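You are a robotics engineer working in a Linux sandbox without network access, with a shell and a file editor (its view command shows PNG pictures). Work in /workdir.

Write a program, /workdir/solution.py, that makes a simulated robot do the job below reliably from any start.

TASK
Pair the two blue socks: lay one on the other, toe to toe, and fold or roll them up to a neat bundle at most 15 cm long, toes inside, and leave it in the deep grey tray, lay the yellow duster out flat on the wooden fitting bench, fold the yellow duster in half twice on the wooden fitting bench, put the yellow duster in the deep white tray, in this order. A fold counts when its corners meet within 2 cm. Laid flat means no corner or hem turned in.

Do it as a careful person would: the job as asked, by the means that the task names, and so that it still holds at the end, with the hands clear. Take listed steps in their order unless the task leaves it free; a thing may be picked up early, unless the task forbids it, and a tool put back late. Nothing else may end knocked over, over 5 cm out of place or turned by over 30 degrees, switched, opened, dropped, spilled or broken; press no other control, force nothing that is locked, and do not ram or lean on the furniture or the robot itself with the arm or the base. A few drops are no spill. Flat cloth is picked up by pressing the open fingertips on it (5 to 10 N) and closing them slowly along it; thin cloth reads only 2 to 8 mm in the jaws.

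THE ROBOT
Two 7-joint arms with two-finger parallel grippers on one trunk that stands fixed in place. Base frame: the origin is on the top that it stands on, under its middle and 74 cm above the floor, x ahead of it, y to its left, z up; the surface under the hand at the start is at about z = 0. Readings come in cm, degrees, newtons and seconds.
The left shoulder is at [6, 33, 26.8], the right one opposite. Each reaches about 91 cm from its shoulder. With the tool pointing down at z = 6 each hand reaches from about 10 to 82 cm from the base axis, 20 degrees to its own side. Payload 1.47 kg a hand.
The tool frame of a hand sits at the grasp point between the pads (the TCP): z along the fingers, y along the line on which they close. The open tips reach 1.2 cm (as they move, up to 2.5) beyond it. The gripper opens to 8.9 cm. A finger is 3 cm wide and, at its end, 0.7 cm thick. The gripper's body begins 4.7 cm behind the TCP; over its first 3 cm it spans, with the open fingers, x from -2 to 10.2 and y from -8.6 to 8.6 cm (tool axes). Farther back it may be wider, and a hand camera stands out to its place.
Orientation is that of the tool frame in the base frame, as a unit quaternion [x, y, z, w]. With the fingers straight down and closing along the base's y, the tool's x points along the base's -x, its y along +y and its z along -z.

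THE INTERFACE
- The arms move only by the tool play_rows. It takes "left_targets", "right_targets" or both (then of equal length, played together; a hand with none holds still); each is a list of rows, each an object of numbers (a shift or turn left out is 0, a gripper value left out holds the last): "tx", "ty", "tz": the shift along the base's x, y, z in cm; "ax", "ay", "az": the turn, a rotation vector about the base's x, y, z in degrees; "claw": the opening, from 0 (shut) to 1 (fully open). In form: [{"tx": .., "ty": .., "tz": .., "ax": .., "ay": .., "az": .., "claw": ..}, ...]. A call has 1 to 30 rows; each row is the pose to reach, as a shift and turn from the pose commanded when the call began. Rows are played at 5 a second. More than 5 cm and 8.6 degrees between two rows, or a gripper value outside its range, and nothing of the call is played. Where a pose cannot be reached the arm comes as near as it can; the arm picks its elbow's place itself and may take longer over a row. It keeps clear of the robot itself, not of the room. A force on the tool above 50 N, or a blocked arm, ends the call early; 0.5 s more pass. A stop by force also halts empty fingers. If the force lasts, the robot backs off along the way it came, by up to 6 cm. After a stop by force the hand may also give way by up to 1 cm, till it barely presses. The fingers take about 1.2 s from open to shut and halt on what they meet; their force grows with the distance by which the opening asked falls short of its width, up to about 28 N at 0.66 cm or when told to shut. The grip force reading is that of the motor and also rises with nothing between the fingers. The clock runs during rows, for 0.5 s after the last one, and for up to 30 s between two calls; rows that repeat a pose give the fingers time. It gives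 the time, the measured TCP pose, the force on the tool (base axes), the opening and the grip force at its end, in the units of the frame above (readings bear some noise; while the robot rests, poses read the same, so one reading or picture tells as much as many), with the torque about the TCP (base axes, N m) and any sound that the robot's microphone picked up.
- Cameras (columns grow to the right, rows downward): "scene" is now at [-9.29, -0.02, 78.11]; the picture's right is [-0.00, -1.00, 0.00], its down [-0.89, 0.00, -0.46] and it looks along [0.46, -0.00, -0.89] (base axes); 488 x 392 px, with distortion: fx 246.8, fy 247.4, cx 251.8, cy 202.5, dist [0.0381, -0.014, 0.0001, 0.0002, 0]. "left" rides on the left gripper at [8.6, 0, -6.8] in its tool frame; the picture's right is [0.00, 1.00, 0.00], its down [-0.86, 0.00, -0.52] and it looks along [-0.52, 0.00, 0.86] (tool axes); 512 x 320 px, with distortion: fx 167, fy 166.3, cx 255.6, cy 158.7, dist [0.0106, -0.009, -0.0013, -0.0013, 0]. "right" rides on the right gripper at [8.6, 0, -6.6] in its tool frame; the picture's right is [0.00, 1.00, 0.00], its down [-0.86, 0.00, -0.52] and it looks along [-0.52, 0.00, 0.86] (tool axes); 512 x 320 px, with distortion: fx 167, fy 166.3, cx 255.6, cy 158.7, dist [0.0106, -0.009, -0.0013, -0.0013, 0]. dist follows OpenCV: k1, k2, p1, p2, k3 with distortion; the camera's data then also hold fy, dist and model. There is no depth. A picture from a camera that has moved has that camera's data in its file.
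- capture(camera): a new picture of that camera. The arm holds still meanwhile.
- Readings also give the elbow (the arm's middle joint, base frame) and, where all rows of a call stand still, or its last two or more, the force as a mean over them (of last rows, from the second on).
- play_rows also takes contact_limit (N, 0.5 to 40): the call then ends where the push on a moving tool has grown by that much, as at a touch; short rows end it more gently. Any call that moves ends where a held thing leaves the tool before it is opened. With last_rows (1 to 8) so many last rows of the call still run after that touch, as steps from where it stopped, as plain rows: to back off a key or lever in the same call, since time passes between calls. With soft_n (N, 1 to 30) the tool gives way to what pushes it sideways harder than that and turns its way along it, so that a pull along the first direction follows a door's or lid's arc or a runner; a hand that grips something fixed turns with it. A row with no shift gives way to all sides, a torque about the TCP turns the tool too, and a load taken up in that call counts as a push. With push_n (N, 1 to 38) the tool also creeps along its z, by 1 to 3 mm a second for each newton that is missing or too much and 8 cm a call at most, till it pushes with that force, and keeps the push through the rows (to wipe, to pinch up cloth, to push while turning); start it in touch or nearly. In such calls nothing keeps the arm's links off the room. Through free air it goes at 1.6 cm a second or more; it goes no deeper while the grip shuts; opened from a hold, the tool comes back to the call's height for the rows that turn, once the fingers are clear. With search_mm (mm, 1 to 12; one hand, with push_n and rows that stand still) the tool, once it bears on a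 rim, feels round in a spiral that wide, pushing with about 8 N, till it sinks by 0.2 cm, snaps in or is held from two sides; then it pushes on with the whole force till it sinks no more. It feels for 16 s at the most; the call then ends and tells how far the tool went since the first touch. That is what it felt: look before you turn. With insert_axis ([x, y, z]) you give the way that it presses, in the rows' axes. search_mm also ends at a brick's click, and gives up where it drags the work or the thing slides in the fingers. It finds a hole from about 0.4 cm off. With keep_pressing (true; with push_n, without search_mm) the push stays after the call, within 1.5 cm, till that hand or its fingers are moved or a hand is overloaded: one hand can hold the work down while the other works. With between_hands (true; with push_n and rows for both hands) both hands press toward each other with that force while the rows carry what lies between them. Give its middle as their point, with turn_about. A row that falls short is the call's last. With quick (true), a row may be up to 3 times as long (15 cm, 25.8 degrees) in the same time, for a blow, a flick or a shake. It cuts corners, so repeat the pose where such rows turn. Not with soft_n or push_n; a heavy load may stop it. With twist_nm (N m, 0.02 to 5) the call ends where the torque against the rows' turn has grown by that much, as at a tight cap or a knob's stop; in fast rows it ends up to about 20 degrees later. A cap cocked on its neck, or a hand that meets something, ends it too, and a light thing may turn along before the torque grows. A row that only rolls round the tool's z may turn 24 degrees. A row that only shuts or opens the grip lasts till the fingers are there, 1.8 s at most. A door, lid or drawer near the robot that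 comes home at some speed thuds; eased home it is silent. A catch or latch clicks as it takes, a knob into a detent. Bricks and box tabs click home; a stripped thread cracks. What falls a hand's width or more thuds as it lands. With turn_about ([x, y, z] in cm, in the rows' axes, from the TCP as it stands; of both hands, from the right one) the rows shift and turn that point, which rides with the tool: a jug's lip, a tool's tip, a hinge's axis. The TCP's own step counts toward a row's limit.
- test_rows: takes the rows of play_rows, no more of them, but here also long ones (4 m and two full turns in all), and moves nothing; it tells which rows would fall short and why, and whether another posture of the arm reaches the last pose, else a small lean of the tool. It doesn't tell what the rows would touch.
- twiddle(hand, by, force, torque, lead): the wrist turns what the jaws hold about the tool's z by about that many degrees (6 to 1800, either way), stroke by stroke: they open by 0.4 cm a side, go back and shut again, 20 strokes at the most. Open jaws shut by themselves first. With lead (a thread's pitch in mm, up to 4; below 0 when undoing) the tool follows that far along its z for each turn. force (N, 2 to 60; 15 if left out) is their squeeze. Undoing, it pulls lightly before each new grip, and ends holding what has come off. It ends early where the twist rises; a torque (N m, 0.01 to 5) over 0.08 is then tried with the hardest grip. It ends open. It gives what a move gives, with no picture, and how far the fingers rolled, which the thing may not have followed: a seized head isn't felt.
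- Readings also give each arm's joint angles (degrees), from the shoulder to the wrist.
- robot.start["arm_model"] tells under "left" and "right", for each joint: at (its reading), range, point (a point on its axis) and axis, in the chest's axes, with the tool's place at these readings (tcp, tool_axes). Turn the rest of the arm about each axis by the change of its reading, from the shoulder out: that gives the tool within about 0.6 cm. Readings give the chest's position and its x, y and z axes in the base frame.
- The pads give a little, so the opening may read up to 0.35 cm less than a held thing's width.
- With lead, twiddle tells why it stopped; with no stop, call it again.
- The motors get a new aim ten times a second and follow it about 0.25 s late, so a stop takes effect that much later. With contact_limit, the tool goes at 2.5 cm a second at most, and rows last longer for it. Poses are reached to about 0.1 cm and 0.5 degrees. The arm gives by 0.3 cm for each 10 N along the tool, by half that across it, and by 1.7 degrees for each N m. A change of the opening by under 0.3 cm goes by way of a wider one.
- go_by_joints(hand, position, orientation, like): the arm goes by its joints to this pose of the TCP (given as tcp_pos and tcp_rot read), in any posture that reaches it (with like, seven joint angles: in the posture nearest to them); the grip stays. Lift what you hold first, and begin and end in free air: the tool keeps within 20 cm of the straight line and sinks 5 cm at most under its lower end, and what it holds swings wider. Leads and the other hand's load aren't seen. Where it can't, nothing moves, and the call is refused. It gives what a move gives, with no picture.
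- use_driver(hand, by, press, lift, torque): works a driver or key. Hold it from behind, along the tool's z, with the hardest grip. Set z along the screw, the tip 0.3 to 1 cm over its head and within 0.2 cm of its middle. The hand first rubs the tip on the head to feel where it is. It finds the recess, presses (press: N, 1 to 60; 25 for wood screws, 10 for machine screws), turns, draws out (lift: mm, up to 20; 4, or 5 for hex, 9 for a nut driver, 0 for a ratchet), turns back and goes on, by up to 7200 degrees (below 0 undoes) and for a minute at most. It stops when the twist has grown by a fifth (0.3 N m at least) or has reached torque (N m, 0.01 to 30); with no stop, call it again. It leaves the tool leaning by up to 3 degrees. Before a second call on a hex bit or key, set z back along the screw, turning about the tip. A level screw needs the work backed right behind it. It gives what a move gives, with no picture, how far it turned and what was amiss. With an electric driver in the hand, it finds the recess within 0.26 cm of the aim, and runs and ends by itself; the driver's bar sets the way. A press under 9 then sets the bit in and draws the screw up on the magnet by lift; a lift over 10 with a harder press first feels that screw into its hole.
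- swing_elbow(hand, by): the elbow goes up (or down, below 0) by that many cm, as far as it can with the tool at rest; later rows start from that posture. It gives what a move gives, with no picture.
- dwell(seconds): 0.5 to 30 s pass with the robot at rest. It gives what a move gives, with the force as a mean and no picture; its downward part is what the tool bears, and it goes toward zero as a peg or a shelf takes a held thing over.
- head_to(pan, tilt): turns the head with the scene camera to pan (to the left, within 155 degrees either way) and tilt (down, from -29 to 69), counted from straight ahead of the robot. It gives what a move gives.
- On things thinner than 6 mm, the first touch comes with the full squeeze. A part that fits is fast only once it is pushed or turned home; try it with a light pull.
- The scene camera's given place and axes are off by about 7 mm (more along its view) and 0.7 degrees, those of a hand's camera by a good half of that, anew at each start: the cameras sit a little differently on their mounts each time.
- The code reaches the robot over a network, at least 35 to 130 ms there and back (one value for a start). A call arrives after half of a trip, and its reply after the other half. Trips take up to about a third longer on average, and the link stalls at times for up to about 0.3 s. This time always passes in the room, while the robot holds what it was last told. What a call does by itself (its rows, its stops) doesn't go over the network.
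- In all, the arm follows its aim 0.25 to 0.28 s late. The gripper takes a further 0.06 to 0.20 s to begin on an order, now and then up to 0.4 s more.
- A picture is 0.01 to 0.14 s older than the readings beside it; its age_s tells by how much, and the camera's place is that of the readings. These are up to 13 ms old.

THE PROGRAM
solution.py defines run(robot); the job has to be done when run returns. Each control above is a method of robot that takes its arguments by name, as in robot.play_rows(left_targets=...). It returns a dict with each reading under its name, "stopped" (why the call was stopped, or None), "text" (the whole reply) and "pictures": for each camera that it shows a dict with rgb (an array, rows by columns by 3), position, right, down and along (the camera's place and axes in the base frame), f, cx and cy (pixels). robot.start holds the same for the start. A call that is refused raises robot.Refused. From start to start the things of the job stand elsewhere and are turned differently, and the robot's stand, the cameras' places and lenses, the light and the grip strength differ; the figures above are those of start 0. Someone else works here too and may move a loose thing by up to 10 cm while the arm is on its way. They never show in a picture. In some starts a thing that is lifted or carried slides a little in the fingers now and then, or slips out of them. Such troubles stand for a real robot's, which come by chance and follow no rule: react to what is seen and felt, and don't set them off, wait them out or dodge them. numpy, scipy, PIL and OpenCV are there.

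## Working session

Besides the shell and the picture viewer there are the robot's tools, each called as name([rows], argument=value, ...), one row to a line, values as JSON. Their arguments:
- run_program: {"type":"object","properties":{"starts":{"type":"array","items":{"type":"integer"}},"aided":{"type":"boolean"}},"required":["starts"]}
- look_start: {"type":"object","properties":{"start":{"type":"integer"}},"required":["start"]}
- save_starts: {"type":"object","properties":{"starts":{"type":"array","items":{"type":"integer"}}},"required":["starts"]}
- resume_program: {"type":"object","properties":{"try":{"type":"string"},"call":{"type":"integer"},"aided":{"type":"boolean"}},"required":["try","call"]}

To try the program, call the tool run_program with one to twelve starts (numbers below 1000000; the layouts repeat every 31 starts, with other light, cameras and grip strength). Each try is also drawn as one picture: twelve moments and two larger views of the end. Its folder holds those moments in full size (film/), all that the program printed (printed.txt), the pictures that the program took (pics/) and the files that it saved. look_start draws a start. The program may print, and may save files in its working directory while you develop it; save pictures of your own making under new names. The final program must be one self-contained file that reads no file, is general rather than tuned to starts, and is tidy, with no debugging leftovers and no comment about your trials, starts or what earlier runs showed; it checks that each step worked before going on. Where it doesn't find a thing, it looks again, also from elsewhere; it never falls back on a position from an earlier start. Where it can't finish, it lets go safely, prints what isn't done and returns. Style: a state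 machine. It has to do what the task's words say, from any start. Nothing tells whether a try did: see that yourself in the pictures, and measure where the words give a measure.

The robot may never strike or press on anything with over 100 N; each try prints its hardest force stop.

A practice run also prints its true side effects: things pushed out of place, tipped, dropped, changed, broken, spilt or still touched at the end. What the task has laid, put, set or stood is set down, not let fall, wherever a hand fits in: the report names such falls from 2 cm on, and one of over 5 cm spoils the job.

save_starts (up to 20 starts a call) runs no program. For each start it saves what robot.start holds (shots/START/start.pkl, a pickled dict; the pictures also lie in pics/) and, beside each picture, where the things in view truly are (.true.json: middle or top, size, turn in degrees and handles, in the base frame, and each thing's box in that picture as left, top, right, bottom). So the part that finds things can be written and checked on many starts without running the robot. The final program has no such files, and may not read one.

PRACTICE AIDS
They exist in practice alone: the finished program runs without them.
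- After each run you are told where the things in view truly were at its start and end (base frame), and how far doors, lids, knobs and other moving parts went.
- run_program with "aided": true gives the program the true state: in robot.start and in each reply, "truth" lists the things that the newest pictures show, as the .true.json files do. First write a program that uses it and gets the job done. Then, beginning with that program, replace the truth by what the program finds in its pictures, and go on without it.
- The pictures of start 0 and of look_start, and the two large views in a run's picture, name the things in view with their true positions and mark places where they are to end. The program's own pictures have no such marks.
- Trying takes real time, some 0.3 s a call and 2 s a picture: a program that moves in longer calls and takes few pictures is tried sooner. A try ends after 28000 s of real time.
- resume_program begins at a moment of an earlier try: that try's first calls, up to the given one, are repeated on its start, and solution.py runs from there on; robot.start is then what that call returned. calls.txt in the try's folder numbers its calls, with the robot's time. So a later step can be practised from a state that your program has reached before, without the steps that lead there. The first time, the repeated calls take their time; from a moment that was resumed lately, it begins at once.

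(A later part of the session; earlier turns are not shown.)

```bash
cd /workdir; cat src/d_plans.py
```

```text
# --------------------------------------------------------------------------------------------
# Plans for the duster
# --------------------------------------------------------------------------------------------

SIDE = 30.0                 # room to allow for the laid-out duster
RUN_UP = 5.0                # how far its hem is dragged when it is laid
HANG = 30.0                 # height at which it is held up
CORNER_JAWS = 4.0           # opening for a pinch at a corner
OVERHANG = 0.5              # how far outside a hem the outer finger starts
SIDE_IN = 1.2               # how far from the hem beside it a corner is pinched
LAND = 3.8                  # how far short of its place a folded-over hem is let go
LAYERS_JAWS, LAYERS_OVERHANG, LAYERS_LAND = 6.5, -1.0, 5.0   # the same for two layers


def corner_grip(corner, toward, turn_side):
    """The pinch at a corner that closes across the hem which leads most nearly toward a heading."""
    hem = max((turned(corner.inward, a) for a in (-45, 45)), key=lambda leg: leg @ toward)
    close = np.sqrt(2) * corner.inward - hem
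    return Pose(corner.xy + close * (CORNER_JAWS / 2 - OVERHANG) + hem * SIDE_IN, 0.0, heading(hem * turn_side))


def path_score(room, hand, grip, path):
    """How well one arm can pinch and then follow a path: zero at best."""
    lean, margin = room.leaning(hand, Pose.stacked(path), alone=True)
    return 3 * min(room.margin(hand, grip, alone=True) - 1.0, 0.0) + 3 * min(margin.min(), 0.0) - norm(lean).max() / 30


def upright_margin(room, hand, xy, axis):
    """The margin for pinching at points with the camera one way or the other along an axis."""
    return np.max([room.margin(hand, unwound(hand, Pose(xy, 0.0, heading(axis * side)))) for side in (-1, 1)], axis=0)


def carry_margin(room, hand, xy, z, axis):
    """The same for carrying, where the hand may lean at a small cost."""
    leans = [room.leaning(hand, unwound(hand, Pose(xy, z, heading(axis * side)))) for side in (-1, 1)]
    return np.max([np.minimum(margin, 1.0) - norm(lean) / 60 for lean, margin in leans], axis=0)


def pair_score(room, stages):
    """How well both arms can take the poses of a two-handed move. The first poses are pinches."""
    scores = []
    for number, poses in enumerate(stages):
        if number == 0:
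            scores += [3 * np.minimum(room.margin(hand, pose), 1.0) - 3 for hand, pose in poses.items()]
        else:
            leans = {hand: room.leaning(hand, pose) for hand, pose in poses.items()}
            scores += [3 * np.minimum(margin, 0.0) - norm(lean) / 30 for lean, margin in leans.values()]
            poses = {hand: replace(pose, lean=leans[hand][0]) for hand, pose in poses.items()}
        scores.append(np.minimum(Arm("left", poses["left"]).gap(Arm("right", poses["right"])) - 3.0, 0.0))
    return np.min(np.broadcast_arrays(*scores), axis=0)


class Sites:
    """Places where both hands can lay the duster out and fold it, with a score for each."""

    def __init__(self, room, keep=500):
        x, y, angle = (v.ravel() for v in np.meshgrid(np.arange(10.0, 75.0, 2.0), np.arange(-45.0, 60.0, 2.0), np.arange(0.0, 360.0, 7.5)))
        centre, ahead = np.stack([x, y], -1), unit(angle)
        across = left_of(ahead) * np.sign(ahead[:, :1])
        use = (across[:, 1] > 0.45) & (room.free(centre) > SIDE / 2)
        centre, ahead, across = centre[use], ahead[use], across[use]
        rim = [(a, b) for a in np.linspace(-SIDE / 2 - RUN_UP / 2, SIDE / 2, 7) for b in np.linspace(-SIDE / 2, SIDE / 2, 7)]
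        clear = np.min([room.free(centre + ahead * a + across * b) for a, b in rim], axis=0)
        use = clear > 1.0
        centre, ahead, across, clear = centre[use], ahead[use], across[use], clear[use]

        def both(margin, along, *z):
            return np.min([margin(room, hand, centre + ahead * along + across * SIGN[hand] * (SIDE / 2 - SIDE_IN), *z, across)
                           for hand in HANDS], axis=0)

        pinch = [both(upright_margin, end * (SIDE / 2 - 1.5)) for end in (1, -1)]
        reach = [both(carry_margin, end * (SIDE / 2 - 2.0), 1.0) for end in (1, -1)]
        lay = np.minimum(both(carry_margin, -SIDE / 2 - RUN_UP, HANG), reach[0])
        fold = np.maximum(np.minimum(pinch[0], reach[1]), np.minimum(pinch[1], reach[0]))
        score = (3 * lay + 3 * np.minimum(fold, 1.0) + np.clip(pinch, -3.0, 2.5).sum(axis=0) / 2
                 + 0.7 * np.minimum(clear, 6.0) + 2 * across[:, 1])
        best = np.concatenate([np.nonzero(way)[0][np.argsort(-score[way])[:keep // 2]] for way in (ahead[:, 0] > 0, ahead[:, 0] <= 0)])
        self.centre, self.ahead, self.across = centre[best], ahead[best], across[best]
        self.score = score[best] - score.max(initial=-np.inf)


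@dataclass
class Spread:
    """How to take the duster by two corners and lay it out."""
    score: float
    grips: dict
    turns: dict
    centre: np.ndarray
    ahead: np.ndarray
    across: np.ndarray

    def held(self, along, z, gap):
        return {hand: Pose(self.centre + self.ahead * along + self.across * SIGN[hand] * gap / 2, z, self.turns[hand]) for hand in HANDS}


def plan_spread(room, sites, corners):
    """The best way to lay the duster out by the corner for each hand."""
    hem = direction(corners["left"].xy - corners["right"].xy)
    swing = wrap(heading(sites.across) - heading(hem))
    body = np.sign(cross(hem, corners["left"].inward + corners["right"].inward))
    flipped = body * cross(sites.across, sites.ahead) > 0
    plans = []
    for sides in ((-1, -1), (1, -1), (1, 1), (-1, 1)):
        grips = {hand: unwound(hand, corner_grip(corners[hand], -SIGN[hand] * hem, side)) for hand, side in zip(HANDS, sides)}
        if pair_score(room, [grips]) < -4:
            continue
        turns = {hand: wrap(heading(sites.across), grips[hand].turn + swing, 180.0) for hand in HANDS}
        ways = Spread(0.0, grips, turns, sites.centre, sites.ahead, sites.across)
        hang = ways.held(-SIDE / 2 - RUN_UP, HANG, norm(grips["left"].xy - grips["right"].xy) - 1.0)
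        halfway = {hand: replace(grips[hand].toward(hang[hand], 0.4), z=HANG - 5) for hand in HANDS}
        score = (2 * pair_score(room, [grips, halfway, hang, ways.held(SIDE / 2 - 1.5, 1.0, SIDE - 2 * SIDE_IN)]) + sites.score
                 - 4.0 * flipped - np.abs(swing) / 90 - norm(hang["left"].xy - grips["left"].xy) / 60)
        i = score.argmax()
        plans.append(Spread(score[i], grips, {hand: turns[hand][i] for hand in HANDS}, sites.centre[i], sites.ahead[i], sites.across[i]))
    return max(plans, key=lambda plan: plan.score, default=None)


def best_spread(room, sites, shape):
    """The best way to lay the duster out by two corners that seem to share a hem; None if there is none."""
    plans = []
    for left, right in permutations([corner for corner in shape.corners() if corner.quality() > 0.2], 2):
        hem = left.xy - right.xy
        skew = max(abs(wrap(heading(left.inward) - heading(-hem))), abs(wrap(heading(right.inward) - heading(hem))))
        same_side = cross(hem, left.inward) * cross(hem, right.inward) > 0
        if 19 < norm(hem) < 33 and direction(hem)[1] > 0.1 and same_side and skew < 100:
            plan = plan_spread(room, sites, {"left": left, "right": right})
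            if plan and plan.score > -14:
                plans.append((plan.score + 10 * left.quality() * right.quality(), plan))
    return max(plans, key=lambda entry: entry[0])[1] if plans else None


def fold_path(grip, goal, end_height):
    """The arc along which a pinched hem is carried over to a goal."""
    way = goal - grip.xy
    return [replace(grip, xy=grip.xy + way * share, z=max(rise * norm(way), end_height + lift))
            for share, rise, lift in ((0.03, 0.0, 1.5), (0.25, 0.28, 0.0), (0.5, 0.38, 0.0), (0.75, 0.28, 0.0), (0.95, 0.0, 2.0), (1.0, 0.0, 0.0))]


def plan_first_fold(room, corners):
    """The best hem to carry over with both hands: its score, the pinches and where they go."""
    plans = []
    for i in range(4):
        for order in (1, -1):
            source = dict(zip(HANDS, (corners[i], corners[(i + 1) % 4])[::order]))
            target = dict(zip(HANDS, (corners[i - 1], corners[(i + 2) % 4])[::order]))
            hem = direction(source["left"].xy - source["right"].xy)
            over = direction(sum(target[hand].xy - source[hand].xy for hand in HANDS))
            goals = {hand: target[hand].xy - over * LAND - SIGN[hand] * hem * SIDE_IN for hand in HANDS}
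            for sides in ((-1, -1), (1, -1), (1, 1), (-1, 1)) if hem[1] > 0.2 else ():
                grips = {hand: unwound(hand, corner_grip(source[hand], -SIGN[hand] * hem, side)) for hand, side in zip(HANDS, sides)}
                paths = {hand: fold_path(grips[hand], goals[hand], 1.0) for hand in HANDS}
                score = pair_score(room, [grips] + [{hand: paths[hand][k] for hand in HANDS} for k in (2, -1)])
                plans.append((score + 0.3 * hem[1], grips, goals))
    return max(plans, key=lambda plan: plan[0])


def plan_second_fold(room, box):
    """The best end of the halved duster to carry over: its score, the hand, the pinch and its goal."""
    plans = []
    for hand in HANDS:
        for over in unit(box.angle + np.array([0.0, 180.0])):
            xy = box.centre - over * (box.size[0] / 2 - LAYERS_JAWS / 2 + LAYERS_OVERHANG)
            goal = box.centre + over * (box.size[0] / 2 - LAYERS_LAND)
            for side in (-90, 90):
                grip = unwound(hand, Pose(xy, 0.0, heading(over) + side))
                score = path_score(room, hand, grip, fold_path(grip, goal, 2.0))
                plans.append((score + 0.1 * (hand == "left"), hand, grip, goal))
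    return max(plans, key=lambda plan: plan[0])


def plan_drag(room, corner):
    """The best way to pull the duster along by a corner, so that it opens and comes to lie where
    both hands reach it: its score, the hand, the pinch and the pose at which the pull ends."""
    ends = Grid((40.0, 10.0), 48.0, 4.0).points.reshape(-1, 2)
    ends = ends[(room.free(ends) > 5.0) & (norm(ends - corner.xy) > 20.0)]
    length, way = norm(ends - corner.xy), direction(ends - corner.xy)
    tails = ends - 24.0 * way
    leftward = way[:, 1:] > 0
    reach = np.minimum(upright_margin(room, "left", np.where(leftward, ends, tails), way),
                       upright_margin(room, "right", np.where(leftward, tails, ends), way))
    lying = np.min([room.free(ends - way * back) - width for back, width in ((0, 6), (8, 10), (16, 14), (24, 14))], axis=0)
    passing = np.min([room.off_obstacles(ends - way * length[:, None] * share) for share in np.linspace(0, 0.8, 9)], axis=0)
    score = (np.minimum(reach, 4.0) + 0.6 * np.minimum(lying, 0.0) + 0.3 * np.minimum(passing - 12.0, 0.0)
             - 1.5 * (way @ corner.inward) + 2 * np.abs(way[:, 1]) - np.abs(length - 38.0) / 12)
    plans = []
    for hand in HANDS:
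        for leg, side in ((45, 1), (45, -1), (-45, 1), (-45, -1)):
            grip = unwound(hand, corner_grip(corner, turned(corner.inward, leg), side))
            end = Pose(ends, 1.0, grip.turn + wrap(heading(-way) - heading(corner.inward)))
            total = score + 5 * (min(room.margin(hand, grip, alone=True), 0.5) + np.minimum(room.leaning(hand, end, alone=True)[1], 0.0))
            plans.append((total.max() - abs(Arm(hand, grip).roll) / 300, hand, grip, end.at(total.argmax())))
    return max(plans, key=lambda plan: plan[0])


# --------------------------------------------------------------------------------------------
# Plans for the socks and the trays
# --------------------------------------------------------------------------------------------

TOE_GRIP = (3.9, 2.7)       # back from the toe and toward the sole: the sock hangs straight from there
TOE_JAWS, TOES_JAWS, HEELS_JAWS = 3.0, 4.5, 5.5
LAY_BIAS = 3.0              # angle by which a sock is laid away from its heel's side
TOES_SHORT, HEELS_SHORT = 9.0, 4.0      # how far short of the cuffs the folded-over ends are let go


def hanging_path(grip, rise, place, lay):
    """Peels a sock off the bench along one heading, and lays it down along another with its held end at a place."""
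    up = [(1, 4, 5), (9, 12, 15), (22, 25, 30), (32, 37, 45)]
    down = [(35, 37, 45), (35, 35.5, 45), (20, 21.5, 35), (7, 8.5, 25), (0, 1.2, 20)]
    return [Pose(start.xy + unit(way) * along, z, start.turn, unit(way) * lean)
            for start, way, steps in ((grip, rise, up), (place, lay, down)) for along, z, lean in steps]


def plan_stack(room, socks):
    """The best way to lay one sock on the other: its score, the hand, the upper sock and the pinch."""
    plans = []
    for hand, side, (upper, lower) in product(HANDS, (-90, 90), (socks, socks[::-1])):
        grip = unwound(hand, Pose(upper.on_foot(*TOE_GRIP), 0.0, heading(upper.chord) + side))
        score = path_score(room, hand, grip, stack_path(grip, upper, lower)) + min(room.free(lower.shape.outline).min(), 6.0) / 2
        plans.append((score - abs(Arm(hand, grip).roll) / 300, hand, upper, lower, grip))
    return max(plans, key=lambda plan: plan[0])


def stack_path(grip, upper, lower):
    place = Pose(lower.on_foot(*TOE_GRIP), 0.0, grip.turn + wrap(heading(lower.chord) - heading(upper.chord)))
    return hanging_path(grip, heading(upper.chord), place, heading(lower.chord) - lower.heel_side * LAY_BIAS)


def plan_flap(room, xy, closing, goal, height):
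    """The best hand and pinch to carry the cloth at a point over to a goal."""
    grips = [(hand, unwound(hand, Pose(xy, 0.0, heading(closing) + side))) for hand in HANDS for side in (-90, 90)]
    return max(grips, key=lambda g: path_score(room, *g, fold_path(g[1], goal, height)) - abs(Arm(*g).roll) / 300)


def plan_place(room, hand, tray, slack):
    """The best pose for setting something down square in a tray, and its score."""
    steps = np.linspace(-slack, slack, 5)
    dx, dy, turn, tilt = (v.ravel() for v in np.meshgrid(steps, steps, tray.angle + np.arange(4) * 90.0, np.arange(-25.0, 26.0, 5.0)))
    poses = unwound(hand, Pose(tray.centre + turned(np.c_[dx, dy], tray.angle), 1.0, turn, unit(turn) * tilt[:, None]))
    margin = np.minimum(room.margin(hand, poses, alone=True), room.margin(hand, poses.shifted(up=CLEAR), alone=True))
    score = 3 * np.minimum(margin - 0.5, 0.0) - np.abs(tilt) / 10 - np.hypot(dx, dy) / 3 - np.abs(Arm(hand, poses).roll) / 300
    return score.max(), poses.at(score.argmax())


def plan_stow(room, centre, closing, tray, slack):
    """The best hand and pinch to take something by its middle to a tray."""
    plans = []
    for hand, side in product(HANDS, (-90, 90)):
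        grip = unwound(hand, Pose(centre, 0.0, heading(closing) + side))
        score = path_score(room, hand, grip, [grip.shifted(up=CLEAR)]) + plan_place(room, hand, tray, slack)[0]
        plans.append((score - abs(Arm(hand, grip).roll) / 300, hand, grip))
    return max(plans, key=lambda plan: plan[0])[1:]
```

```bash
cd /workdir; cat src/e_job.py
```

```text
# --------------------------------------------------------------------------------------------
# The job
# --------------------------------------------------------------------------------------------

PANS = (-70.0, 70.0, 0.0)
COLOUR = {"socks": is_blue, "duster": is_yellow}
FOLD_HEIGHT, LAYERS_HEIGHT = 1.8, 2.6
SQUEEZE = {"socks": 1.0, "duster": 0.6}


class Job:
    """The state machine. Each state looks, acts and returns the next state."""

    def __init__(self, robot):
        self.arms = Arms(robot)
        self.room = None
        self.places = {}        # the box round each cloth where it was seen last
        self.sites = None
        self.leg = None         # direction from the socks' heels to their cuffs
        self.flat = None        # the laid-out duster's corners

    # Finding things ---------------------------------------------------------------------------

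    def patches(self, view, name, around, half=45.0):
        return [shape for shape in cloth_in(view, COLOUR[name], around, half=half) if self.room.bench.distance(shape.centre) < 3.0]

    def find(self, name):
        """The patches of a cloth, all of it in view of a hand's camera."""
        place = self.places[name]
        for _ in range(4):
            shapes = self.patches(self.arms.look(replace(place, size=place.size + 5.0)), name, place.centre)
            if not shapes:
                place = self.search(name)
                continue
            outline = np.vstack([shape.outline for shape in shapes])
            place = self.places[name] = Box.around(outline)
            if all(shape.whole for shape in shapes):
                return shapes
            cut = np.vstack([shape.outline[shape.unseen] for shape in shapes])
            place = Box.around(np.vstack([outline, cut + 8.0 * direction(cut - place.centre)]))
        raise Setback(f"no clear view of the {name}")

    def search(self, name, views=()):
        """Roughly where a cloth is: from the head's pictures, else from a hand that goes over the bench."""
        bench = self.room.bench
        if not views:
            self.arms.travel({})
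            views = [self.arms.scene(pan) for pan in PANS]
        tiles = (self.arms.look(Box(bench.centre + unit(bench.angle) * along, bench.angle, np.array([30.0, 50.0])))
                 for along in (45.0, -45.0, 15.0, -15.0))
        for group in chain([views], ([tile] for tile in tiles)):
            outlines = [shape.outline for view in group for shape in self.patches(view, name, bench.centre, 80.0)]
            if outlines:
                return Box.around(np.vstack(outlines))
        raise Setback(f"the {name} cannot be found")

    def find_trays(self, views=()):
        """Looks at the places where the bench has not been seen bare until both trays are found."""
        self.room.trays, found = {}, []
        grid = Grid(self.room.bench.centre, 80.0, 1.0)
        unseen = self.room.free(grid.points) > 0
        for _ in range(10):
            for view in views:
                surfaces = Surfaces(view, grid, 0.0)
                unseen &= ~ndimage.binary_opening(surfaces.wood | surfaces.cloth)
            spot = grid.points.reshape(-1, 2)[ndimage.distance_transform_edt(unseen).argmax()]
            views = [self.arms.look(Box(spot, 0.0, np.full(2, TRAY_SIDE)))]
            unseen &= norm(grid.points - spot) > 3.0
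            for whiteness, tray in trays_in(views[0], self.room.bench, spot):
                if norm(tray.centre - spot) < 16.0 and all(norm(tray.centre - known.centre) > 12.0 for _, known in found):
                    found.append((whiteness, tray))
                    unseen &= tray.distance(grid.points) > 1.0
            if len(found) >= 2:
                found.sort(key=lambda entry: entry[0])
                self.room.trays = {"grey": found[0][1], "white": found[-1][1]}
                return
        raise Setback("the trays cannot be found")

    def tray_again(self, view, name):
        """Finds a tray anew in a picture; tells how far it is from where it was, or None if it is not there."""
        old = self.room.trays[name]
        trays = [tray for whiteness, tray in trays_in(view, self.room.bench, old.centre)
                 if norm(tray.centre - old.centre) < 14.0 and whiteness * (1 if name == "white" else -1) > -1.0]
        if not trays:
            return None
        self.room.trays[name] = min(trays, key=lambda tray: norm(tray.centre - old.centre))
        return norm(self.room.trays[name].centre - old.centre)

    # Handling ---------------------------------------------------------------------------------

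    def take(self, name, shape, grips, opening, top=1.0, press=0.45):
        """Pinches a cloth after a close look from over each grip; returns the grips as corrected by it."""
        self.arms.travel(grips, opening)
        shifts = {hand: shift_since(shape, self.arms.picture(hand), COLOUR[name], grip.xy) for hand, grip in grips.items()}
        if any(shift is None for shift in shifts.values()):
            raise Setback(f"the {name} moved")
        grips = {hand: grip.shifted(shifts[hand]) for hand, grip in grips.items()}
        self.arms.pinch(grips, top, press)
        return grips

    def fold_over(self, name, shape, hand, grip, goal, opening, height, top, press=0.45):
        grip = self.take(name, shape, {hand: grip}, opening, top, press)[hand]
        self.arms.glide({hand: fold_path(grip, goal, height)}, 2.5)
        self.arms.check_hold([hand])
        self.arms.let_go([hand], 4.0)

    def stow(self, name, closing, tray_name, slack):
        """Gathers a folded cloth across its middle, sets it down in a tray and smooths it out again."""
        if self.tray_again(self.arms.look(self.room.trays[tray_name]), tray_name) is None:
            self.find_trays()
        shape = self.find(name)[0]
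        hand, grip = plan_stow(self.room, shape.box.centre, closing, self.room.trays[tray_name], slack)
        self.take(name, shape, {hand: grip}, OPEN, 4.0, SQUEEZE[name])
        self.arms.glide({hand: [self.arms.pose(hand).shifted(up=4.0)]}, 1.5)
        for _ in range(3):
            place = plan_place(self.room, hand, self.room.trays[tray_name], slack)[1]
            self.arms.travel({hand: replace(place, z=15.0)})
            self.arms.check_hold([hand])
            moved = self.tray_again(self.arms.picture(hand), tray_name)
            if moved is None or moved < 2.0:
                break
        self.arms.glide({hand: [replace(place, z=7.0)]}, 2.5)
        self.arms.feel({hand: replace(place, z=TRAY_FLOOR)}, 0.5, 3.0)
        self.arms.let_go([hand], OPEN - 1.0)
        self.places[name] = self.room.trays[tray_name]

    def put_down(self):
        """Lowers whatever the hands hold onto the bench and lets go."""
        holding = [hand for hand in HANDS if self.arms.opening[hand] < 1.0]
        if holding:
            self.arms.feel({hand: replace(self.arms.pose(hand), z=1.5) for hand in holding}, 0.5, 4.0)
            self.arms.let_go(holding, 4.5)

    # States -----------------------------------------------------------------------------------

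    def survey(self):
        views = [self.arms.scene(pan) for pan in PANS]
        bench = bench_in(views)
        if bench is None:
            raise Setback("the bench cannot be found")
        self.room = self.arms.room = Room(bench)
        for hand in HANDS:
            self.arms.straighten(hand)
        self.places = {name: self.search(name, views) for name in COLOUR}
        self.find_trays(views)
        return self.stack_socks

    def stack_socks(self):
        socks = [Sock(shape) for shape in self.find("socks")[:2]]
        _, hand, upper, lower, grip = plan_stack(self.room, socks)
        grip = self.take("socks", upper.shape, {hand: grip}, TOE_JAWS)[hand]
        path = stack_path(grip, upper, lower)
        self.arms.glide({hand: path[:4]}, 3.5)
        self.arms.glide({hand: path[4:5]}, 2.0)
        self.arms.glide({hand: path[5:]}, 2.5)
        self.arms.let_go([hand], TOE_JAWS)
        self.places["socks"] = lower.shape.box
        return self.fold_toes

    def fold_toes(self):
        pair = Sock(self.find("socks")[0])
        self.leg = pair.leg
        goal = pair.cuff - pair.leg * TOES_SHORT
        hand, grip = plan_flap(self.room, pair.on_foot(2.7, 0.0), pair.chord, goal, 2.0)
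        self.fold_over("socks", pair.shape, hand, grip, goal, TOES_JAWS, 2.0, 1.8, 0.25)
        self.places["socks"] = Box((pair.bend + pair.cuff) / 2, heading(pair.leg), np.array([24.0, 12.0]))
        return self.fold_heels

    def fold_heels(self):
        shape = self.find("socks")[0]
        leg = self.leg = unit(wrap(shape.box.angle, heading(self.leg), 180.0))
        along, across = turned(shape.points - shape.centre, -heading(leg)).T
        heels, cuffs = (shape.centre + leg * end(along[np.abs(across) < 1.0]) for end in (np.min, np.max))
        goal = cuffs - leg * HEELS_SHORT
        hand, grip = plan_flap(self.room, heels + leg * 2.8, leg, goal, 3.2)
        self.fold_over("socks", shape, hand, grip, goal, HEELS_JAWS, 3.2, 3.0, 0.25)
        return self.stow_socks

    def stow_socks(self):
        self.stow("socks", left_of(self.leg), "grey", 2.0)
        self.find("socks")
        return self.lay_out

    def lay_out(self):
        shape = self.find("duster")[0]
        self.flat = square_corners(shape)
        if self.flat and shape.area > 780 and shape.box.size[1] > 0.9 * shape.box.size[0]:
            self.shape = shape
            return self.fold_in_half
        self.sites = self.sites or Sites(self.room)
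        plan = best_spread(self.room, self.sites, shape)
        if plan:
            self.spread(shape, plan)
        else:
            self.drag(shape)
        return self.lay_out

    def drag(self, shape):
        plans = [(plan_drag(self.room, corner), corner) for corner in shape.corners() if corner.quality() > 0.02]
        (_, hand, grip, end), _ = max(plans, key=lambda plan: plan[0][0] + 8 * plan[1].quality())
        grip = self.take("duster", shape, {hand: grip}, CORNER_JAWS, 1.5)[hand]
        length, way = norm(end.xy - grip.xy), direction(end.xy - grip.xy)
        self.places["duster"] = Box(end.xy - 14.0 * way, heading(way), np.array([34.0, 26.0]))
        pull = [replace(end, xy=grip.xy + way * along, z=6.0) for along in (10.0, length - 5.0)]
        self.arms.glide({hand: [grip.shifted(up=3.0), *pull, end]}, 3.5)
        self.arms.let_go([hand], CORNER_JAWS + 0.5)

    def spread(self, shape, plan):
        def glide(stages, step):
            self.arms.glide({hand: [stage[hand] for stage in stages] for hand in HANDS}, step)

        grips = self.take("duster", shape, plan.grips, CORNER_JAWS)
        hem = grips["left"].xy - grips["right"].xy
        gap, start, end = norm(hem) - 1.0, -SIDE / 2 - RUN_UP, SIDE / 2 - 1.5
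        hang = plan.held(start, HANG, gap)

        def between(share, z):
            middle = sum(grips[hand].toward(hang[hand], share).xy for hand in HANDS) / 2
            across = unit(heading(hem) + share * wrap(heading(plan.across) - heading(hem)))
            return {hand: Pose(middle + across * SIGN[hand] * gap / 2, z, grips[hand].toward(hang[hand], share).turn) for hand in HANDS}

        self.places["duster"] = Box(plan.centre, heading(plan.ahead), np.full(2, SIDE))
        glide([between(0.0, 3.0), between(0.4, HANG - 5.0), between(0.7, HANG), hang], 3.5)
        self.arms.feel({hand: self.room.within_reach(hand, pose) for hand, pose in plan.held(start, HANG, SIDE + 4.0).items()}, 0.2, 2.5)
        gap = norm(self.arms.pose("left").xy - self.arms.pose("right").xy) - 0.4
        glide([plan.held(start, HANG, gap)], 2.5)
        glide([plan.held(along, z, gap) for along, z in ((start + 3.0, HANG - 4.5), (end - 17.0, 17.0), (end - 3.0, 3.5), (end, 0.9))], 2.5)
        self.arms.let_go(HANDS, CORNER_JAWS + 0.5)

    def fold_in_half(self):
        _, grips, goals = plan_first_fold(self.room, self.flat)
        grips = self.take("duster", self.shape, grips, CORNER_JAWS)
        hem = direction(grips["left"].xy - grips["right"].xy)
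        paths = {hand: fold_path(grips[hand], goals[hand], FOLD_HEIGHT) for hand in HANDS}
        self.arms.glide({hand: [pose.shifted(-0.3 * SIGN[hand] * hem) for pose in path[:-1]] + path[-1:] for hand, path in paths.items()}, 2.5)
        self.arms.let_go(HANDS, CORNER_JAWS + 0.5)
        over = direction(goals["left"] - grips["left"].xy)
        self.places["duster"] = Box(self.shape.centre + 7.0 * over, heading(hem), np.array([SIDE, SIDE / 2]))
        return self.fold_in_quarter

    def fold_in_quarter(self):
        shape = self.find("duster")[0]
        _, hand, grip, goal = plan_second_fold(self.room, shape.box)
        self.fold_over("duster", shape, hand, grip, goal, LAYERS_JAWS, LAYERS_HEIGHT, 1.5, 0.5)
        self.over = direction(goal - grip.xy)
        self.places["duster"] = Box(shape.centre + 7.0 * self.over, shape.box.angle, np.full(2, SIDE / 2))
        return self.stow_duster

    def stow_duster(self):
        self.stow("duster", self.over, "white", 1.0)
        self.find("duster")
        return None
```

```bash
cd /workdir; cat dev/tail.py dev/drive.py dev/e13.py dev/build.sh dev/lc.sh dev/lg.sh dev/t1.py dev/v_all.py
```

```text
# ---- development aids ----
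import os, time
np.set_printoptions(precision=2, suppress=True, linewidth=200)
START = int(os.getcwd().split('start')[-1].split('_')[0])
def log(*a):
    with open('log.txt','a') as f: print(*a,file=f)
class Spy:
    def __init__(s, robot):
        s.r=robot; s.start=robot.start; s.Refused=robot.Refused; s.n=0; s.truth=robot.start.get('truth'); s.t=0
    def __getattr__(s,name):
        def call(**k):
            t=time.time(); r=getattr(s.r,name)(**k); s.n+=1; s.t=r.get('time_s',s.t)
            hs=[h for h in HANDS if h+'_targets' in k or k.get('hand')==h]
            n=max([len(k.get(h+'_targets',[])) for h in HANDS])
            log(f"[{s.n}] {name} {n or ''} r{time.time()-t:.0f} t{r.get('time_s','')} {(r.get('stopped') or '')[:90]} {' '.join(r.get('pictures',{}))}", *[f"{h[0]} {r.get(h+'_tcp_pos')} F{r.get(h+'_ft_force')} w{r.get(h+'_gripper_width')} g{r.get(h+'_gripper_force')} E{np.round(r.get(h+'_elbow',0)).astype(int).tolist()} J{np.round(r.get(h+'_joint angles',0)).astype(int).tolist()}".replace(', ',',') for h in hs])
            if name=='go_by_joints': log('     like',np.round(k['like']).astype(int).tolist())
            if name=='capture' and isinstance(r.get('truth'),list):
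                s.truth=r['truth']
                for t in r['truth']:
                    if 'own_corners' in t and t['name'][:4] in WATCH: log('     T',t['name'][:4],t['own_corners'],'top',t['top_z'],'open',t['lies_open'])
            return r
        return call
WATCH=['blue','yell']
_pic=Arms.picture
def _picture(self,camera):
    v=_pic(self,camera); v.tag=f'{self.robot.n:03d}'
    import pickle; os.makedirs('views',exist_ok=True)
    pickle.dump(dict(v.__dict__,rgb=v.rgb.astype(np.uint8),blocked=np.packbits(v.blocked)),open(f'views/{v.tag}_{camera}_{NOTE[0]}.pkl','wb')); return v
Arms.picture=_picture
NOTE=['']
def note(t): NOTE[0]=t; log('==',t)
def run(robot):
    import traceback
    r=Spy(robot); log('start',START,time.ctime())
    try: main(r)
    except Exception as e: log(traceback.format_exc()); print('EXC',repr(e)[:100])
    log('end',time.ctime())
def V(*a): return np.array(a,float)

def true_room(T):
    b=[t for t in T if 'bench' in t['name']][0]; R=Room(Box(V(*b['top'][:2]),b['yaw'],V(134,78)))
    for t in T:
        if 'tray' in t['name']: R.trays[t['name'].split()[1]]=Box(V(*t.get('centre',t.get('top'))[:2]),t['yaw'],V(21,20))
    return R
def drive(r,J,state,limit=14,until=None):
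    for _ in range(limit):
        if state is None or state.__name__==until: return state
        note(state.__name__)
        try: state=state()
        except Setback as e: log('SETBACK',e); J.put_down()
        if J.room and state and state.__name__=='stack_socks':
            R=true_room(r.start['truth']) if 'truth' in r.start else None; log('ROOM',J.room.bench,J.room.trays,R and (J.room.wall_offsets-R.wall_offsets,R.trays))
def quick(r,state):
    """skip the survey: room and places from the truth"""
    J=Job(r); T=r.start.get('truth') or []
    if not any('bench' in t['name'] for t in T): T=r.capture(camera='scene')['truth']
    J.room=J.arms.room=true_room(T)
    for n,k in(('socks','blue'),('duster','yell')):
        pts=[c[:2] for t in T if t['name'].startswith(k) for c in t['own_corners']]
        if pts: J.places[n]=Box.around(np.array(pts))
    return J
def main(r):
    J=Job(r); drive(r,J,J.survey)
#!/bin/bash
cd /workdir; cat src/[a-y]_*.py "$@" > solution.py; python -m py_compile solution.py && wc -l solution.py
#!/bin/bash
# lc.sh START [run]: log without captures, truth, elbows and joints
W=400 /workdir/dev/lg.sh $1 $2 | grep -v "capture\|     T" | sed -E 's/ E\[[^]]*\] J\[[^]]*\]//g; s/ r[0-9]+ t[0-9.]+//; s/ +/ /g; s/Pose//g; s/, lean=\(\[0\., 0\.\]\)//g' | cut -c1-${C:-170}
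#!/bin/bash
# lg.sh START [run]: compact log of the newest run of that start
d=$(ls -d /workdir/runs/${2:-*}_start$1 | tail -1)
sed -E 's/stopped in row//; s/; the c[a-z ]*  r/ r/; s/np.float64//g; s/array//g; s/([0-9]\.[0-9][0-9])[0-9]+/\1/g; s/play_rows/P/; s/the force on the tool changed by as much as was asked[^[]* ([lr]) \[/touch \1 [/' $d/log.txt | cut -c1-${W:-220}
import sys,json,glob; 
src=''.join(open(f).read() for f in sorted(glob.glob('/workdir/src/[a-y]_*.py'))); exec(src)
np.set_printoptions(precision=2,suppress=True,linewidth=160)
def loadv(f):
    p=json.load(open(f[:-4]+'.json')); p['rgb']=cv2.imread(f)[:,:,::-1].copy(); return View(p)
def top(view,centre,half=20,z=0.3,cell=0.1):
    g=Grid(centre,half,cell); c,seen=view.from_above(g,z); im=np.clip(c-4,0,255).astype(np.uint8)[::-1,::-1].copy()
    im[~seen[::-1,::-1]]//=2
    n=im.shape[0]-1
    px=lambda p:(int(round(n-(p[1]-g.origin[1])/cell)),int(round(n-(p[0]-g.origin[0])/cell)))
    return im,px
def tile(ims,cols,out='/workdir/view/a.png'):
    h=max(i.shape[0] for i in ims); w=max(i.shape[1] for i in ims)
    ims=[np.pad(i,((0,h-i.shape[0]),(0,w-i.shape[1]),(0,0))) for i in ims]
    while len(ims)%cols: ims.append(np.zeros_like(ims[0]))
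    cv2.imwrite(out,np.vstack([np.hstack(ims[i:i+cols]) for i in range(0,len(ims),cols)])[:,:,::-1])
def text(im,t,p=(3,12),c=(255,0,0)): cv2.putText(im,t,p,0,0.42,c,1,cv2.LINE_AA)
def show_duster(v,around,half=21,cell=0.1):
    sh=cloth_in(v,is_yellow,around)
    if not sh: return top(v,around,half,cell=cell)[0]
    s=sh[0]; im,px=top(v,s.box.centre,half,cell=cell)
    for c in s.corners():
        cv2.circle(im,px(c.xy),2,(255,0,0),-1); text(im,f'{c.quality():.2f} {c.angle:.0f}',(px(c.xy)[0]-30,px(c.xy)[1]-5),(0,0,160))
    text(im,f'{s.area:.0f} {s.whole}'); return im
import pickle
def pv(f):
    d=pickle.load(open(f,'rb')); v=View.__new__(View); v.__dict__.update(d); v.rgb=v.rgb.astype(np.float32); v.blocked=np.unpackbits(d['blocked'])[:v.rgb.shape[0]*v.rgb.shape[1]].reshape(v.rgb.shape[:2])>0; return v
def views(start,pat,run='*'):
    d=sorted(glob.glob(f'/workdir/runs/{run}_start{start}'))[-1]; return sorted(glob.glob(f'{d}/views/{pat}.pkl'))
exec(open('/workdir/dev/t1.py').read())
import os
# v_all.py cols pattern starts... : every overview picture, from above
cols=int(sys.argv[1]); pat=sys.argv[2]; ims=[]
for s in sys.argv[3:]:
    row={}
    for f in views(s,pat):
        v=pv(f); b=os.path.basename(f)[:-4].split('_')
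        if b[1]=='scene' or v.position[2]<30: continue
        im=show_duster(v,v.position[:2],half=20,cell=0.165); text(im,f'{s} {b[2]} {b[0]}',(3,im.shape[0]-5)); row[b[2]]=im
    row=list(row.values())
    ims+=row if len(sys.argv)==4 else row[-cols:]+[np.zeros((9,9,3),np.uint8)]*(cols-len(row))
tile(ims,cols*(6//cols))
```

```bash
cd /workdir; for s in 0 5 13; do echo == $s; grep -n "SETBACK\|ROOM\|^==" runs/021_start$s/log.txt | cut -c1-400; done; dev/lc.sh 5 | head -50
```

```text
== 0
2:== survey
38:ROOM Box(centre=array([33.09,  0.37]), angle=np.float64(89.5473796059497), size=array([134.,  78.])) {'grey': Box(centre=array([ 6.69, 55.17]), angle=np.float64(87.5), size=array([20., 20.])), 'white': Box(centre=array([25.49,  9.77]), angle=np.float64(55.0), size=array([20., 20.]))} (array([-1.41, -1.13]), {'white': Box(centre=array([25.5,  9.8]), angle=-34.0, size=array([21., 20.])), 'grey': 
39:== stack_socks
67:== fold_toes
88:== fold_heels
109:== stow_socks
177:== lay_out
197:== lay_out
234:== lay_out
236:SETBACK a move was refused: it found no way there; nothing moved
237:== lay_out
238:SETBACK a move was refused: it found no way there; nothing moved
239:== lay_out
240:SETBACK a move was refused: it found no way there; nothing moved
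241:== lay_out
242:SETBACK a move was refused: it found no way there; nothing moved
243:== lay_out
244:SETBACK a move was refused: it found no way there; nothing moved
245:== lay_out
246:SETBACK a move was refused: it found no way there; nothing moved
247:== lay_out
248:SETBACK a move was refused: it found no way there; nothing moved
== 5
2:== survey
24:SETBACK stopped (right hand): the arm was blocked (forearm on something outside); the commanded pose is now the measured one
25:== survey
45:SETBACK stopped in row 2 (right hand): the arm was blocked; the commanded pose is now the measured one
46:== survey
68:SETBACK stopped (right hand): the arm was blocked (forearm on something outside); the commanded pose is now the measured one
69:== survey
89:SETBACK stopped in row 1 (right hand): the arm was blocked (forearm on something outside); the commanded pose is now the measured one
90:== survey
110:SETBACK stopped in row 1 (right hand): the arm was blocked (forearm on something outside); the commanded pose is now the measured one
111:== survey
131:SETBACK stopped in row 1 (right hand): the arm was blocked (forearm on something outside); the commanded pose is now the measured one
132:== survey
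152:SETBACK stopped in row 1 (right hand): the arm was blocked (forearm on something outside); the commanded pose is now the measured one
153:== survey
175:SETBACK stopped (right hand): the arm was blocked (forearm on something outside); the commanded pose is now the measured one
176:== survey
198:SETBACK stopped (right hand): the arm was blocked (forearm on something outside); the commanded pose is now the measured one
199:== survey
221:SETBACK stopped (right hand): the arm was blocked (forearm on something outside); the commanded pose is now the measured one
222:== survey
244:SETBACK stopped (right hand): the arm was blocked (forearm on something outside); the commanded pose is now the measured one
245:== survey
267:SETBACK stopped (right hand): the arm was blocked (forearm on something outside); the commanded pose is now the measured one
268:== survey
290:SETBACK stopped (right hand): the arm was blocked (forearm on something outside); the commanded pose is now the measured one
291:== survey
313:SETBACK stopped (right hand): the arm was blocked (forearm on something outside); the commanded pose is now the measured one
== 13
2:== survey
24:SETBACK stopped (right hand): the arm was blocked; the commanded pose is now the measured one
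25:== survey
47:SETBACK stopped (right hand): the arm was blocked (forearm on something outside); the commanded pose is now the measured one
48:== survey
70:SETBACK stopped (right hand): the arm was blocked (forearm on something outside); the commanded pose is now the measured one
71:== survey
93:SETBACK stopped (right hand): the arm was blocked (forearm on something outside); the commanded pose is now the measured one
94:== survey
114:SETBACK stopped in row 1 (right hand): the arm was blocked (forearm on something outside); the commanded pose is now the measured one
115:== survey
135:SETBACK stopped in row 1 (right hand): the arm was blocked; the commanded pose is now the measured one
136:== survey
158:SETBACK stopped (right hand): the arm was blocked (forearm on something outside); the commanded pose is now the measured one
159:== survey
181:SETBACK stopped (right hand): the arm was blocked (forearm on something outside); the commanded pose is now the measured one
182:== survey
204:SETBACK stopped (right hand): the arm was blocked (forearm on something outside); the commanded pose is now the measured one
205:== survey
225:SETBACK stopped in row 1 (right hand): the arm was blocked (forearm on something outside); the commanded pose is now the measured one
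226:== survey
248:SETBACK stopped (right hand): the arm was blocked (forearm on something outside); the commanded pose is now the measured one
249:== survey
271:SETBACK stopped (right hand): the arm was blocked (forearm on something outside); the commanded pose is now the measured one
272:== survey
292:SETBACK stopped in row 1 (right hand): the arm was blocked (forearm on something outside); the commanded pose is now the measured one
293:== survey
315:SETBACK stopped (right hand): the arm was blocked (forearm on something outside); the commanded pose is now the measured one
start 5 Tue Dec 22 12:37:47 2026
== survey
[1] head_to 
[3] head_to 
[5] head_to 
[7] P 5 l [37.91,56.21,14.98] F[-0.7,-0.2,-0.3] w8.88 g0.0
[8] go_by_joints l [37.86,55.9,15.21] F[-0.1,-1.1,0.0] w8.88 g0.0
 like [-36, -10, 0, 139, 0, 51, 144]
[9] P 5 r [28.96,9.68,15.24] F[-0.4,0.0,0.9] w8.88 g0.1
[10] go_by_joints stopped (right hand): the arm was blocked (forearm on something outside) r [31.32,8.13,30.0] F[0.3,-0.1,-0.2] w8.88 g0.1
 like [62, 8, 0, 119, 0, 54, -118]
SETBACK stopped (right hand): the arm was blocked (forearm on something outside); the commanded pose is now the measured one
== survey
[11] head_to 
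[13] head_to 
[15] head_to 
[17] P 1 l [37.87,55.9,15.22] F[-0.2,0.1,0.1] w8.88 g0.1
[18] go_by_joints l [37.86,55.9,15.22] F[0.8,0.7,0.4] w8.88 g0.0
 like [-36, -10, 0, 139, 0, 51, 144]
[19] P 4 2 (right hand): the arm was blocked r [31.46,8.18,29.81] F[-0.4,0.0,0.0] w8.88 g0.0
SETBACK 2 (right hand): the arm was blocked; the commanded pose is now the measured one
== survey
[20] head_to 
[22] head_to 
[24] head_to 
[26] P 1 l [37.86,55.92,15.21] F[-0.4,-0.5,0.8] w8.88 g0.0
[27] go_by_joints l [37.86,55.92,15.21] F[0.1,-0.1,0.2] w8.88 g0.0
 like [-36, -10, 0, 139, 0, 51, 144]
[28] P 4 r [31.61,11.56,15.23] F[0.6,-0.4,0.2] w8.88 g0.1
[29] go_by_joints stopped (right hand): the arm was blocked (forearm on something outside) r [34.09,10.33,29.15] F[0.8,0.2,0.3] w8.88 g0.1
 like [60, 12, 0, 113, 0, 55, -118]
SETBACK stopped (right hand): the arm was blocked (forearm on something outside); the commanded pose is now the measured one
== survey
[30] head_to 
[32] head_to 
[34] head_to 
[36] P 1 l [37.85,55.94,15.23] F[-0.3,-0.6,-0.2] w8.88 g0.1
[37] go_by_joints l [37.85,55.94,15.23] F[0.9,0.6,-0.1] w8.88 g0.1
 like [-36, -10, 0, 139, 0, 51, 144]
[38] P 4 1 (right hand): the arm was blocked (forearm on something outside) r [33.92,10.31,28.97] F[-0.1,0.0,0.4] w8.88 g0.0
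SETBACK 1 (right hand): the arm was blocked (forearm on something outside); the commanded pose is now the measured one
== survey
[39] head_to 
[41] head_to 
[43] head_to 
[45] P 1 l [37.85,55.94,15.23] F[0.1,0.0,-0.5] w8.88 g0.1
[46] go_by_joints l [37.85,55.94,15.23] F[0.1,-0.1,-0.1] w8.88 g0.1
 like [-36, -10, 0, 139, 0, 51, 144]
[47] P 4 1 (right hand): the arm was blocked (forearm on something outside) r [33.9,10.24,28.76] F[-0.1,-0.1,-0.7] w8.88 g0.0
SETBACK 1 (right hand): the arm was blocked (forearm on something outside); the commanded pose is now the measured one
```

```bash
cd /workdir; W=200 dev/lg.sh 0 | grep -n "T \|==" | tail -60; ls runs/021_start0 runs/021_start0/views
```

```text
81:     T yell [[65.4, 38.7, 1.5], [64.7, 28.0, 0.3], [45.4, 26.5, 0.5], [60.3, 42.5, 1.5]] top 5.6 open 0.3
88:== fold_heels
93:     T blue [[54.0, 48.9, 2.6], [38.1, 40.0, 1.3], [56.2, 49.6, 0.9], [53.0, 55.6, 0.9]] top 2.6 open 0.62
94:     T blue [[50.1, 50.0, 2.7], [37.8, 38.6, 0.5], [57.6, 48.6, 0.2], [53.8, 55.2, 0.2]] top 2.9 open 0.6
95:     T yell [[65.4, 38.7, 1.5], [64.7, 28.0, 0.3], [45.4, 26.5, 0.5], [60.3, 42.5, 1.5]] top 5.6 open 0.3
100:     T blue [[54.0, 48.9, 2.6], [38.1, 40.0, 1.3], [56.2, 49.6, 0.9], [53.0, 55.6, 0.9]] top 2.6 open 0.62
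101:     T blue [[50.1, 50.0, 2.7], [37.8, 38.6, 0.5], [57.6, 48.6, 0.2], [53.8, 55.2, 0.2]] top 2.9 open 0.6
102:     T yell [[65.4, 38.7, 1.5], [64.7, 28.0, 0.3], [45.4, 26.5, 0.5], [60.3, 42.5, 1.5]] top 5.6 open 0.3
109:== stow_socks
114:     T blue [[54.8, 47.7, 0.8], [55.9, 46.0, 3.9], [54.9, 48.8, 0.7], [51.8, 54.9, 0.9]] top 3.9 open 0.35
115:     T blue [[52.5, 50.3, 1.6], [54.8, 44.3, 3.6], [56.2, 47.9, 0.2], [52.5, 54.6, 0.2]] top 4.5 open 0.36
116:     T yell [[65.4, 38.7, 1.5], [64.7, 28.0, 0.3], [45.4, 26.5, 0.5], [60.3, 42.5, 1.5]] top 5.6 open 0.3
120:     T blue [[54.8, 47.7, 0.8], [55.9, 46.0, 3.9], [54.9, 48.8, 0.7], [51.8, 54.9, 0.9]] top 3.9 open 0.35
121:     T blue [[52.5, 50.3, 1.6], [54.8, 44.3, 3.6], [56.2, 47.9, 0.2], [52.5, 54.6, 0.2]] top 4.5 open 0.36
122:     T yell [[65.4, 38.7, 1.5], [64.7, 28.0, 0.3], [45.4, 26.5, 0.5], [60.3, 42.5, 1.5]] top 5.6 open 0.3
128:     T blue [[54.8, 47.7, 0.8], [55.9, 46.0, 3.9], [54.9, 48.8, 0.7], [51.8, 54.9, 0.9]] top 3.9 open 0.35
129:     T blue [[52.5, 50.3, 1.6], [54.8, 44.3, 3.6], [56.2, 47.9, 0.2], [52.5, 54.6, 0.2]] top 4.5 open 0.36
130:     T yell [[65.4, 38.7, 1.5], [64.7, 28.0, 0.3], [45.4, 26.5, 0.5], [60.3, 42.5, 1.5]] top 5.6 open 0.3
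138:     T blue [[54.8, 47.7, 0.8], [55.9, 46.0, 3.9], [54.9, 48.8, 0.7], [51.8, 54.9, 0.9]] top 3.9 open 0.35
139:     T blue [[52.5, 50.3, 1.6], [54.8, 44.3, 3.6], [56.2, 47.9, 0.2], [52.5, 54.6, 0.2]] top 4.5 open 0.36
140:     T yell [[65.4, 38.7, 1.5], [64.7, 28.0, 0.3], [45.4, 26.5, 0.5], [60.3, 42.5, 1.5]] top 5.6 open 0.3
146:     T blue [[54.8, 47.7, 0.8], [55.9, 46.0, 3.9], [54.9, 48.8, 0.7], [51.8, 54.9, 0.9]] top 3.9 open 0.35
147:     T blue [[52.5, 50.3, 1.6], [54.8, 44.3, 3.6], [56.2, 47.9, 0.2], [52.5, 54.6, 0.2]] top 4.5 open 0.36
148:     T yell [[65.4, 38.7, 1.5], [64.7, 28.0, 0.3], [45.4, 26.5, 0.5], [60.3, 42.5, 1.5]] top 5.6 open 0.3
152:     T blue [[54.8, 47.7, 0.8], [55.9, 46.0, 3.9], [54.9, 48.8, 0.7], [51.8, 54.9, 0.9]] top 3.9 open 0.35
153:     T blue [[52.5, 50.3, 1.6], [54.8, 44.3, 3.6], [56.2, 47.9, 0.2], [52.5, 54.6, 0.2]] top 4.5 open 0.36
154:     T yell [[65.4, 38.7, 1.5], [64.7, 28.0, 0.3], [45.4, 26.5, 0.5], [60.3, 42.5, 1.5]] top 5.6 open 0.3
163:     T blue [[7.7, 59.5, 15.1], [10.8, 59.0, 16.6], [7.3, 60.0, 15.5], [4.4, 58.8, 12.6]] top 20.0 open 0.15
164:     T blue [[6.9, 58.3, 17.6], [10.3, 57.8, 15.2], [7.7, 60.3, 13.5], [5.5, 59.0, 11.5]] top 20.5 open 0.17
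165:     T yell [[65.4, 38.7, 1.5], [64.7, 28.0, 0.3], [45.4, 26.5, 0.5], [60.3, 42.5, 1.5]] top 5.6 open 0.3
174:     T blue [[7.8, 59.8, 1.1], [11.0, 60.7, 3.2], [7.5, 60.2, 1.8], [2.3, 58.0, 0.6]] top 5.7 open 0.24
175:     T blue [[5.7, 59.0, 3.1], [11.7, 59.1, 2.2], [7.7, 60.3, 0.6], [5.5, 59.1, 0.5]] top 6.2 open 0.26
176:     T yell [[65.4, 38.7, 1.5], [64.7, 28.0, 0.3], [45.4, 26.5, 0.5], [60.3, 42.5, 1.5]] top 5.6 open 0.3
177:== lay_out
181:     T blue [[7.8, 59.8, 1.1], [11.0, 60.7, 3.2], [7.5, 60.2, 1.8], [2.3, 58.0, 0.6]] top 5.7 open 0.24
182:     T blue [[5.7, 59.0, 3.1], [11.7, 59.1, 2.2], [7.7, 60.3, 0.6], [5.5, 59.1, 0.5]] top 6.2 open 0.26
183:     T yell [[65.4, 38.7, 1.5], [64.7, 28.0, 0.3], [45.4, 26.5, 0.5], [60.3, 42.5, 1.5]] top 5.6 open 0.3
188:     T blue [[7.8, 59.8, 1.1], [11.0, 60.7, 3.2], [7.5, 60.2, 1.8], [2.3, 58.0, 0.6]] top 5.7 open 0.24
189:     T blue [[5.7, 59.0, 3.1], [11.7, 59.1, 2.2], [7.7, 60.3, 0.6], [5.5, 59.1, 0.5]] top 6.2 open 0.26
190:     T yell [[65.4, 38.7, 1.5], [64.7, 28.0, 0.3], [45.4, 26.5, 0.5], [60.3, 42.5, 1.5]] top 5.6 open 0.3
197:== lay_out
202:     T blue [[7.8, 59.8, 1.1], [11.0, 60.7, 3.2], [7.5, 60.2, 1.8], [2.3, 58.0, 0.6]] top 5.7 open 0.24
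203:     T blue [[5.7, 59.0, 3.1], [11.7, 59.1, 2.2], [7.7, 60.3, 0.6], [5.5, 59.1, 0.5]] top 6.2 open 0.26
204:     T yell [[68.5, 9.5, 1.0], [70.1, 3.9, 0.3], [56.6, -17.9, 0.8], [45.2, 6.3, 0.4]] top 3.5 open 0.58
208:     T blue [[7.8, 59.8, 1.1], [11.0, 60.7, 3.2], [7.5, 60.2, 1.8], [2.3, 58.0, 0.6]] top 5.7 open 0.24
209:     T blue [[5.7, 59.0, 3.1], [11.7, 59.1, 2.2], [7.7, 60.3, 0.6], [5.5, 59.1, 0.5]] top 6.2 open 0.26
210:     T yell [[68.5, 9.5, 1.0], [70.1, 3.9, 0.3], [56.6, -17.9, 0.8], [45.2, 6.3, 0.4]] top 3.5 open 0.58
217:     T blue [[7.8, 59.8, 1.1], [11.0, 60.7, 3.2], [7.5, 60.2, 1.8], [2.3, 58.0, 0.6]] top 5.7 open 0.24
218:     T blue [[5.7, 59.0, 3.1], [11.7, 59.1, 2.2], [7.7, 60.3, 0.6], [5.5, 59.1, 0.5]] top 6.2 open 0.26
219:     T yell [[68.5, 9.5, 1.0], [70.1, 3.9, 0.3], [56.6, -17.9, 0.8], [45.2, 6.3, 0.4]] top 3.5 open 0.58
221:     T blue [[7.8, 59.8, 1.1], [11.0, 60.7, 3.2], [7.5, 60.2, 1.8], [2.3, 58.0, 0.6]] top 5.7 open 0.24
222:     T blue [[5.7, 59.0, 3.1], [11.7, 59.1, 2.2], [7.7, 60.3, 0.6], [5.5, 59.1, 0.5]] top 6.2 open 0.26
223:     T yell [[68.5, 9.5, 1.0], [70.1, 3.9, 0.3], [56.6, -17.9, 0.8], [45.2, 6.3, 0.4]] top 3.5 open 0.58
234:== lay_out
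237:== lay_out
239:== lay_out
241:== lay_out
243:== lay_out
245:== lay_out
247:== lay_out
runs/021_start0:
calls.txt
film
film.png
log.txt
pics
printed.txt
solution.py
views

runs/021_start0/views:
002_scene_survey.pkl
004_scene_survey.pkl
006_scene_survey.pkl
013_left_survey.pkl
015_left_survey.pkl
017_left_stack_socks.pkl
019_left_stack_socks.pkl
022_left_stack_socks.pkl
033_left_fold_toes.pkl
036_left_fold_toes.pkl
045_left_fold_heels.pkl
048_left_fold_heels.pkl
057_left_stow_socks.pkl
059_left_stow_socks.pkl
062_right_stow_socks.pkl
066_left_stow_socks.pkl
069_left_stow_socks.pkl
071_left_stow_socks.pkl
078_left_stow_socks.pkl
085_left_stow_socks.pkl
087_left_lay_out.pkl
090_left_lay_out.pkl
099_left_lay_out.pkl
101_left_lay_out.pkl
105_left_lay_out.pkl
106_right_lay_out.pkl
```

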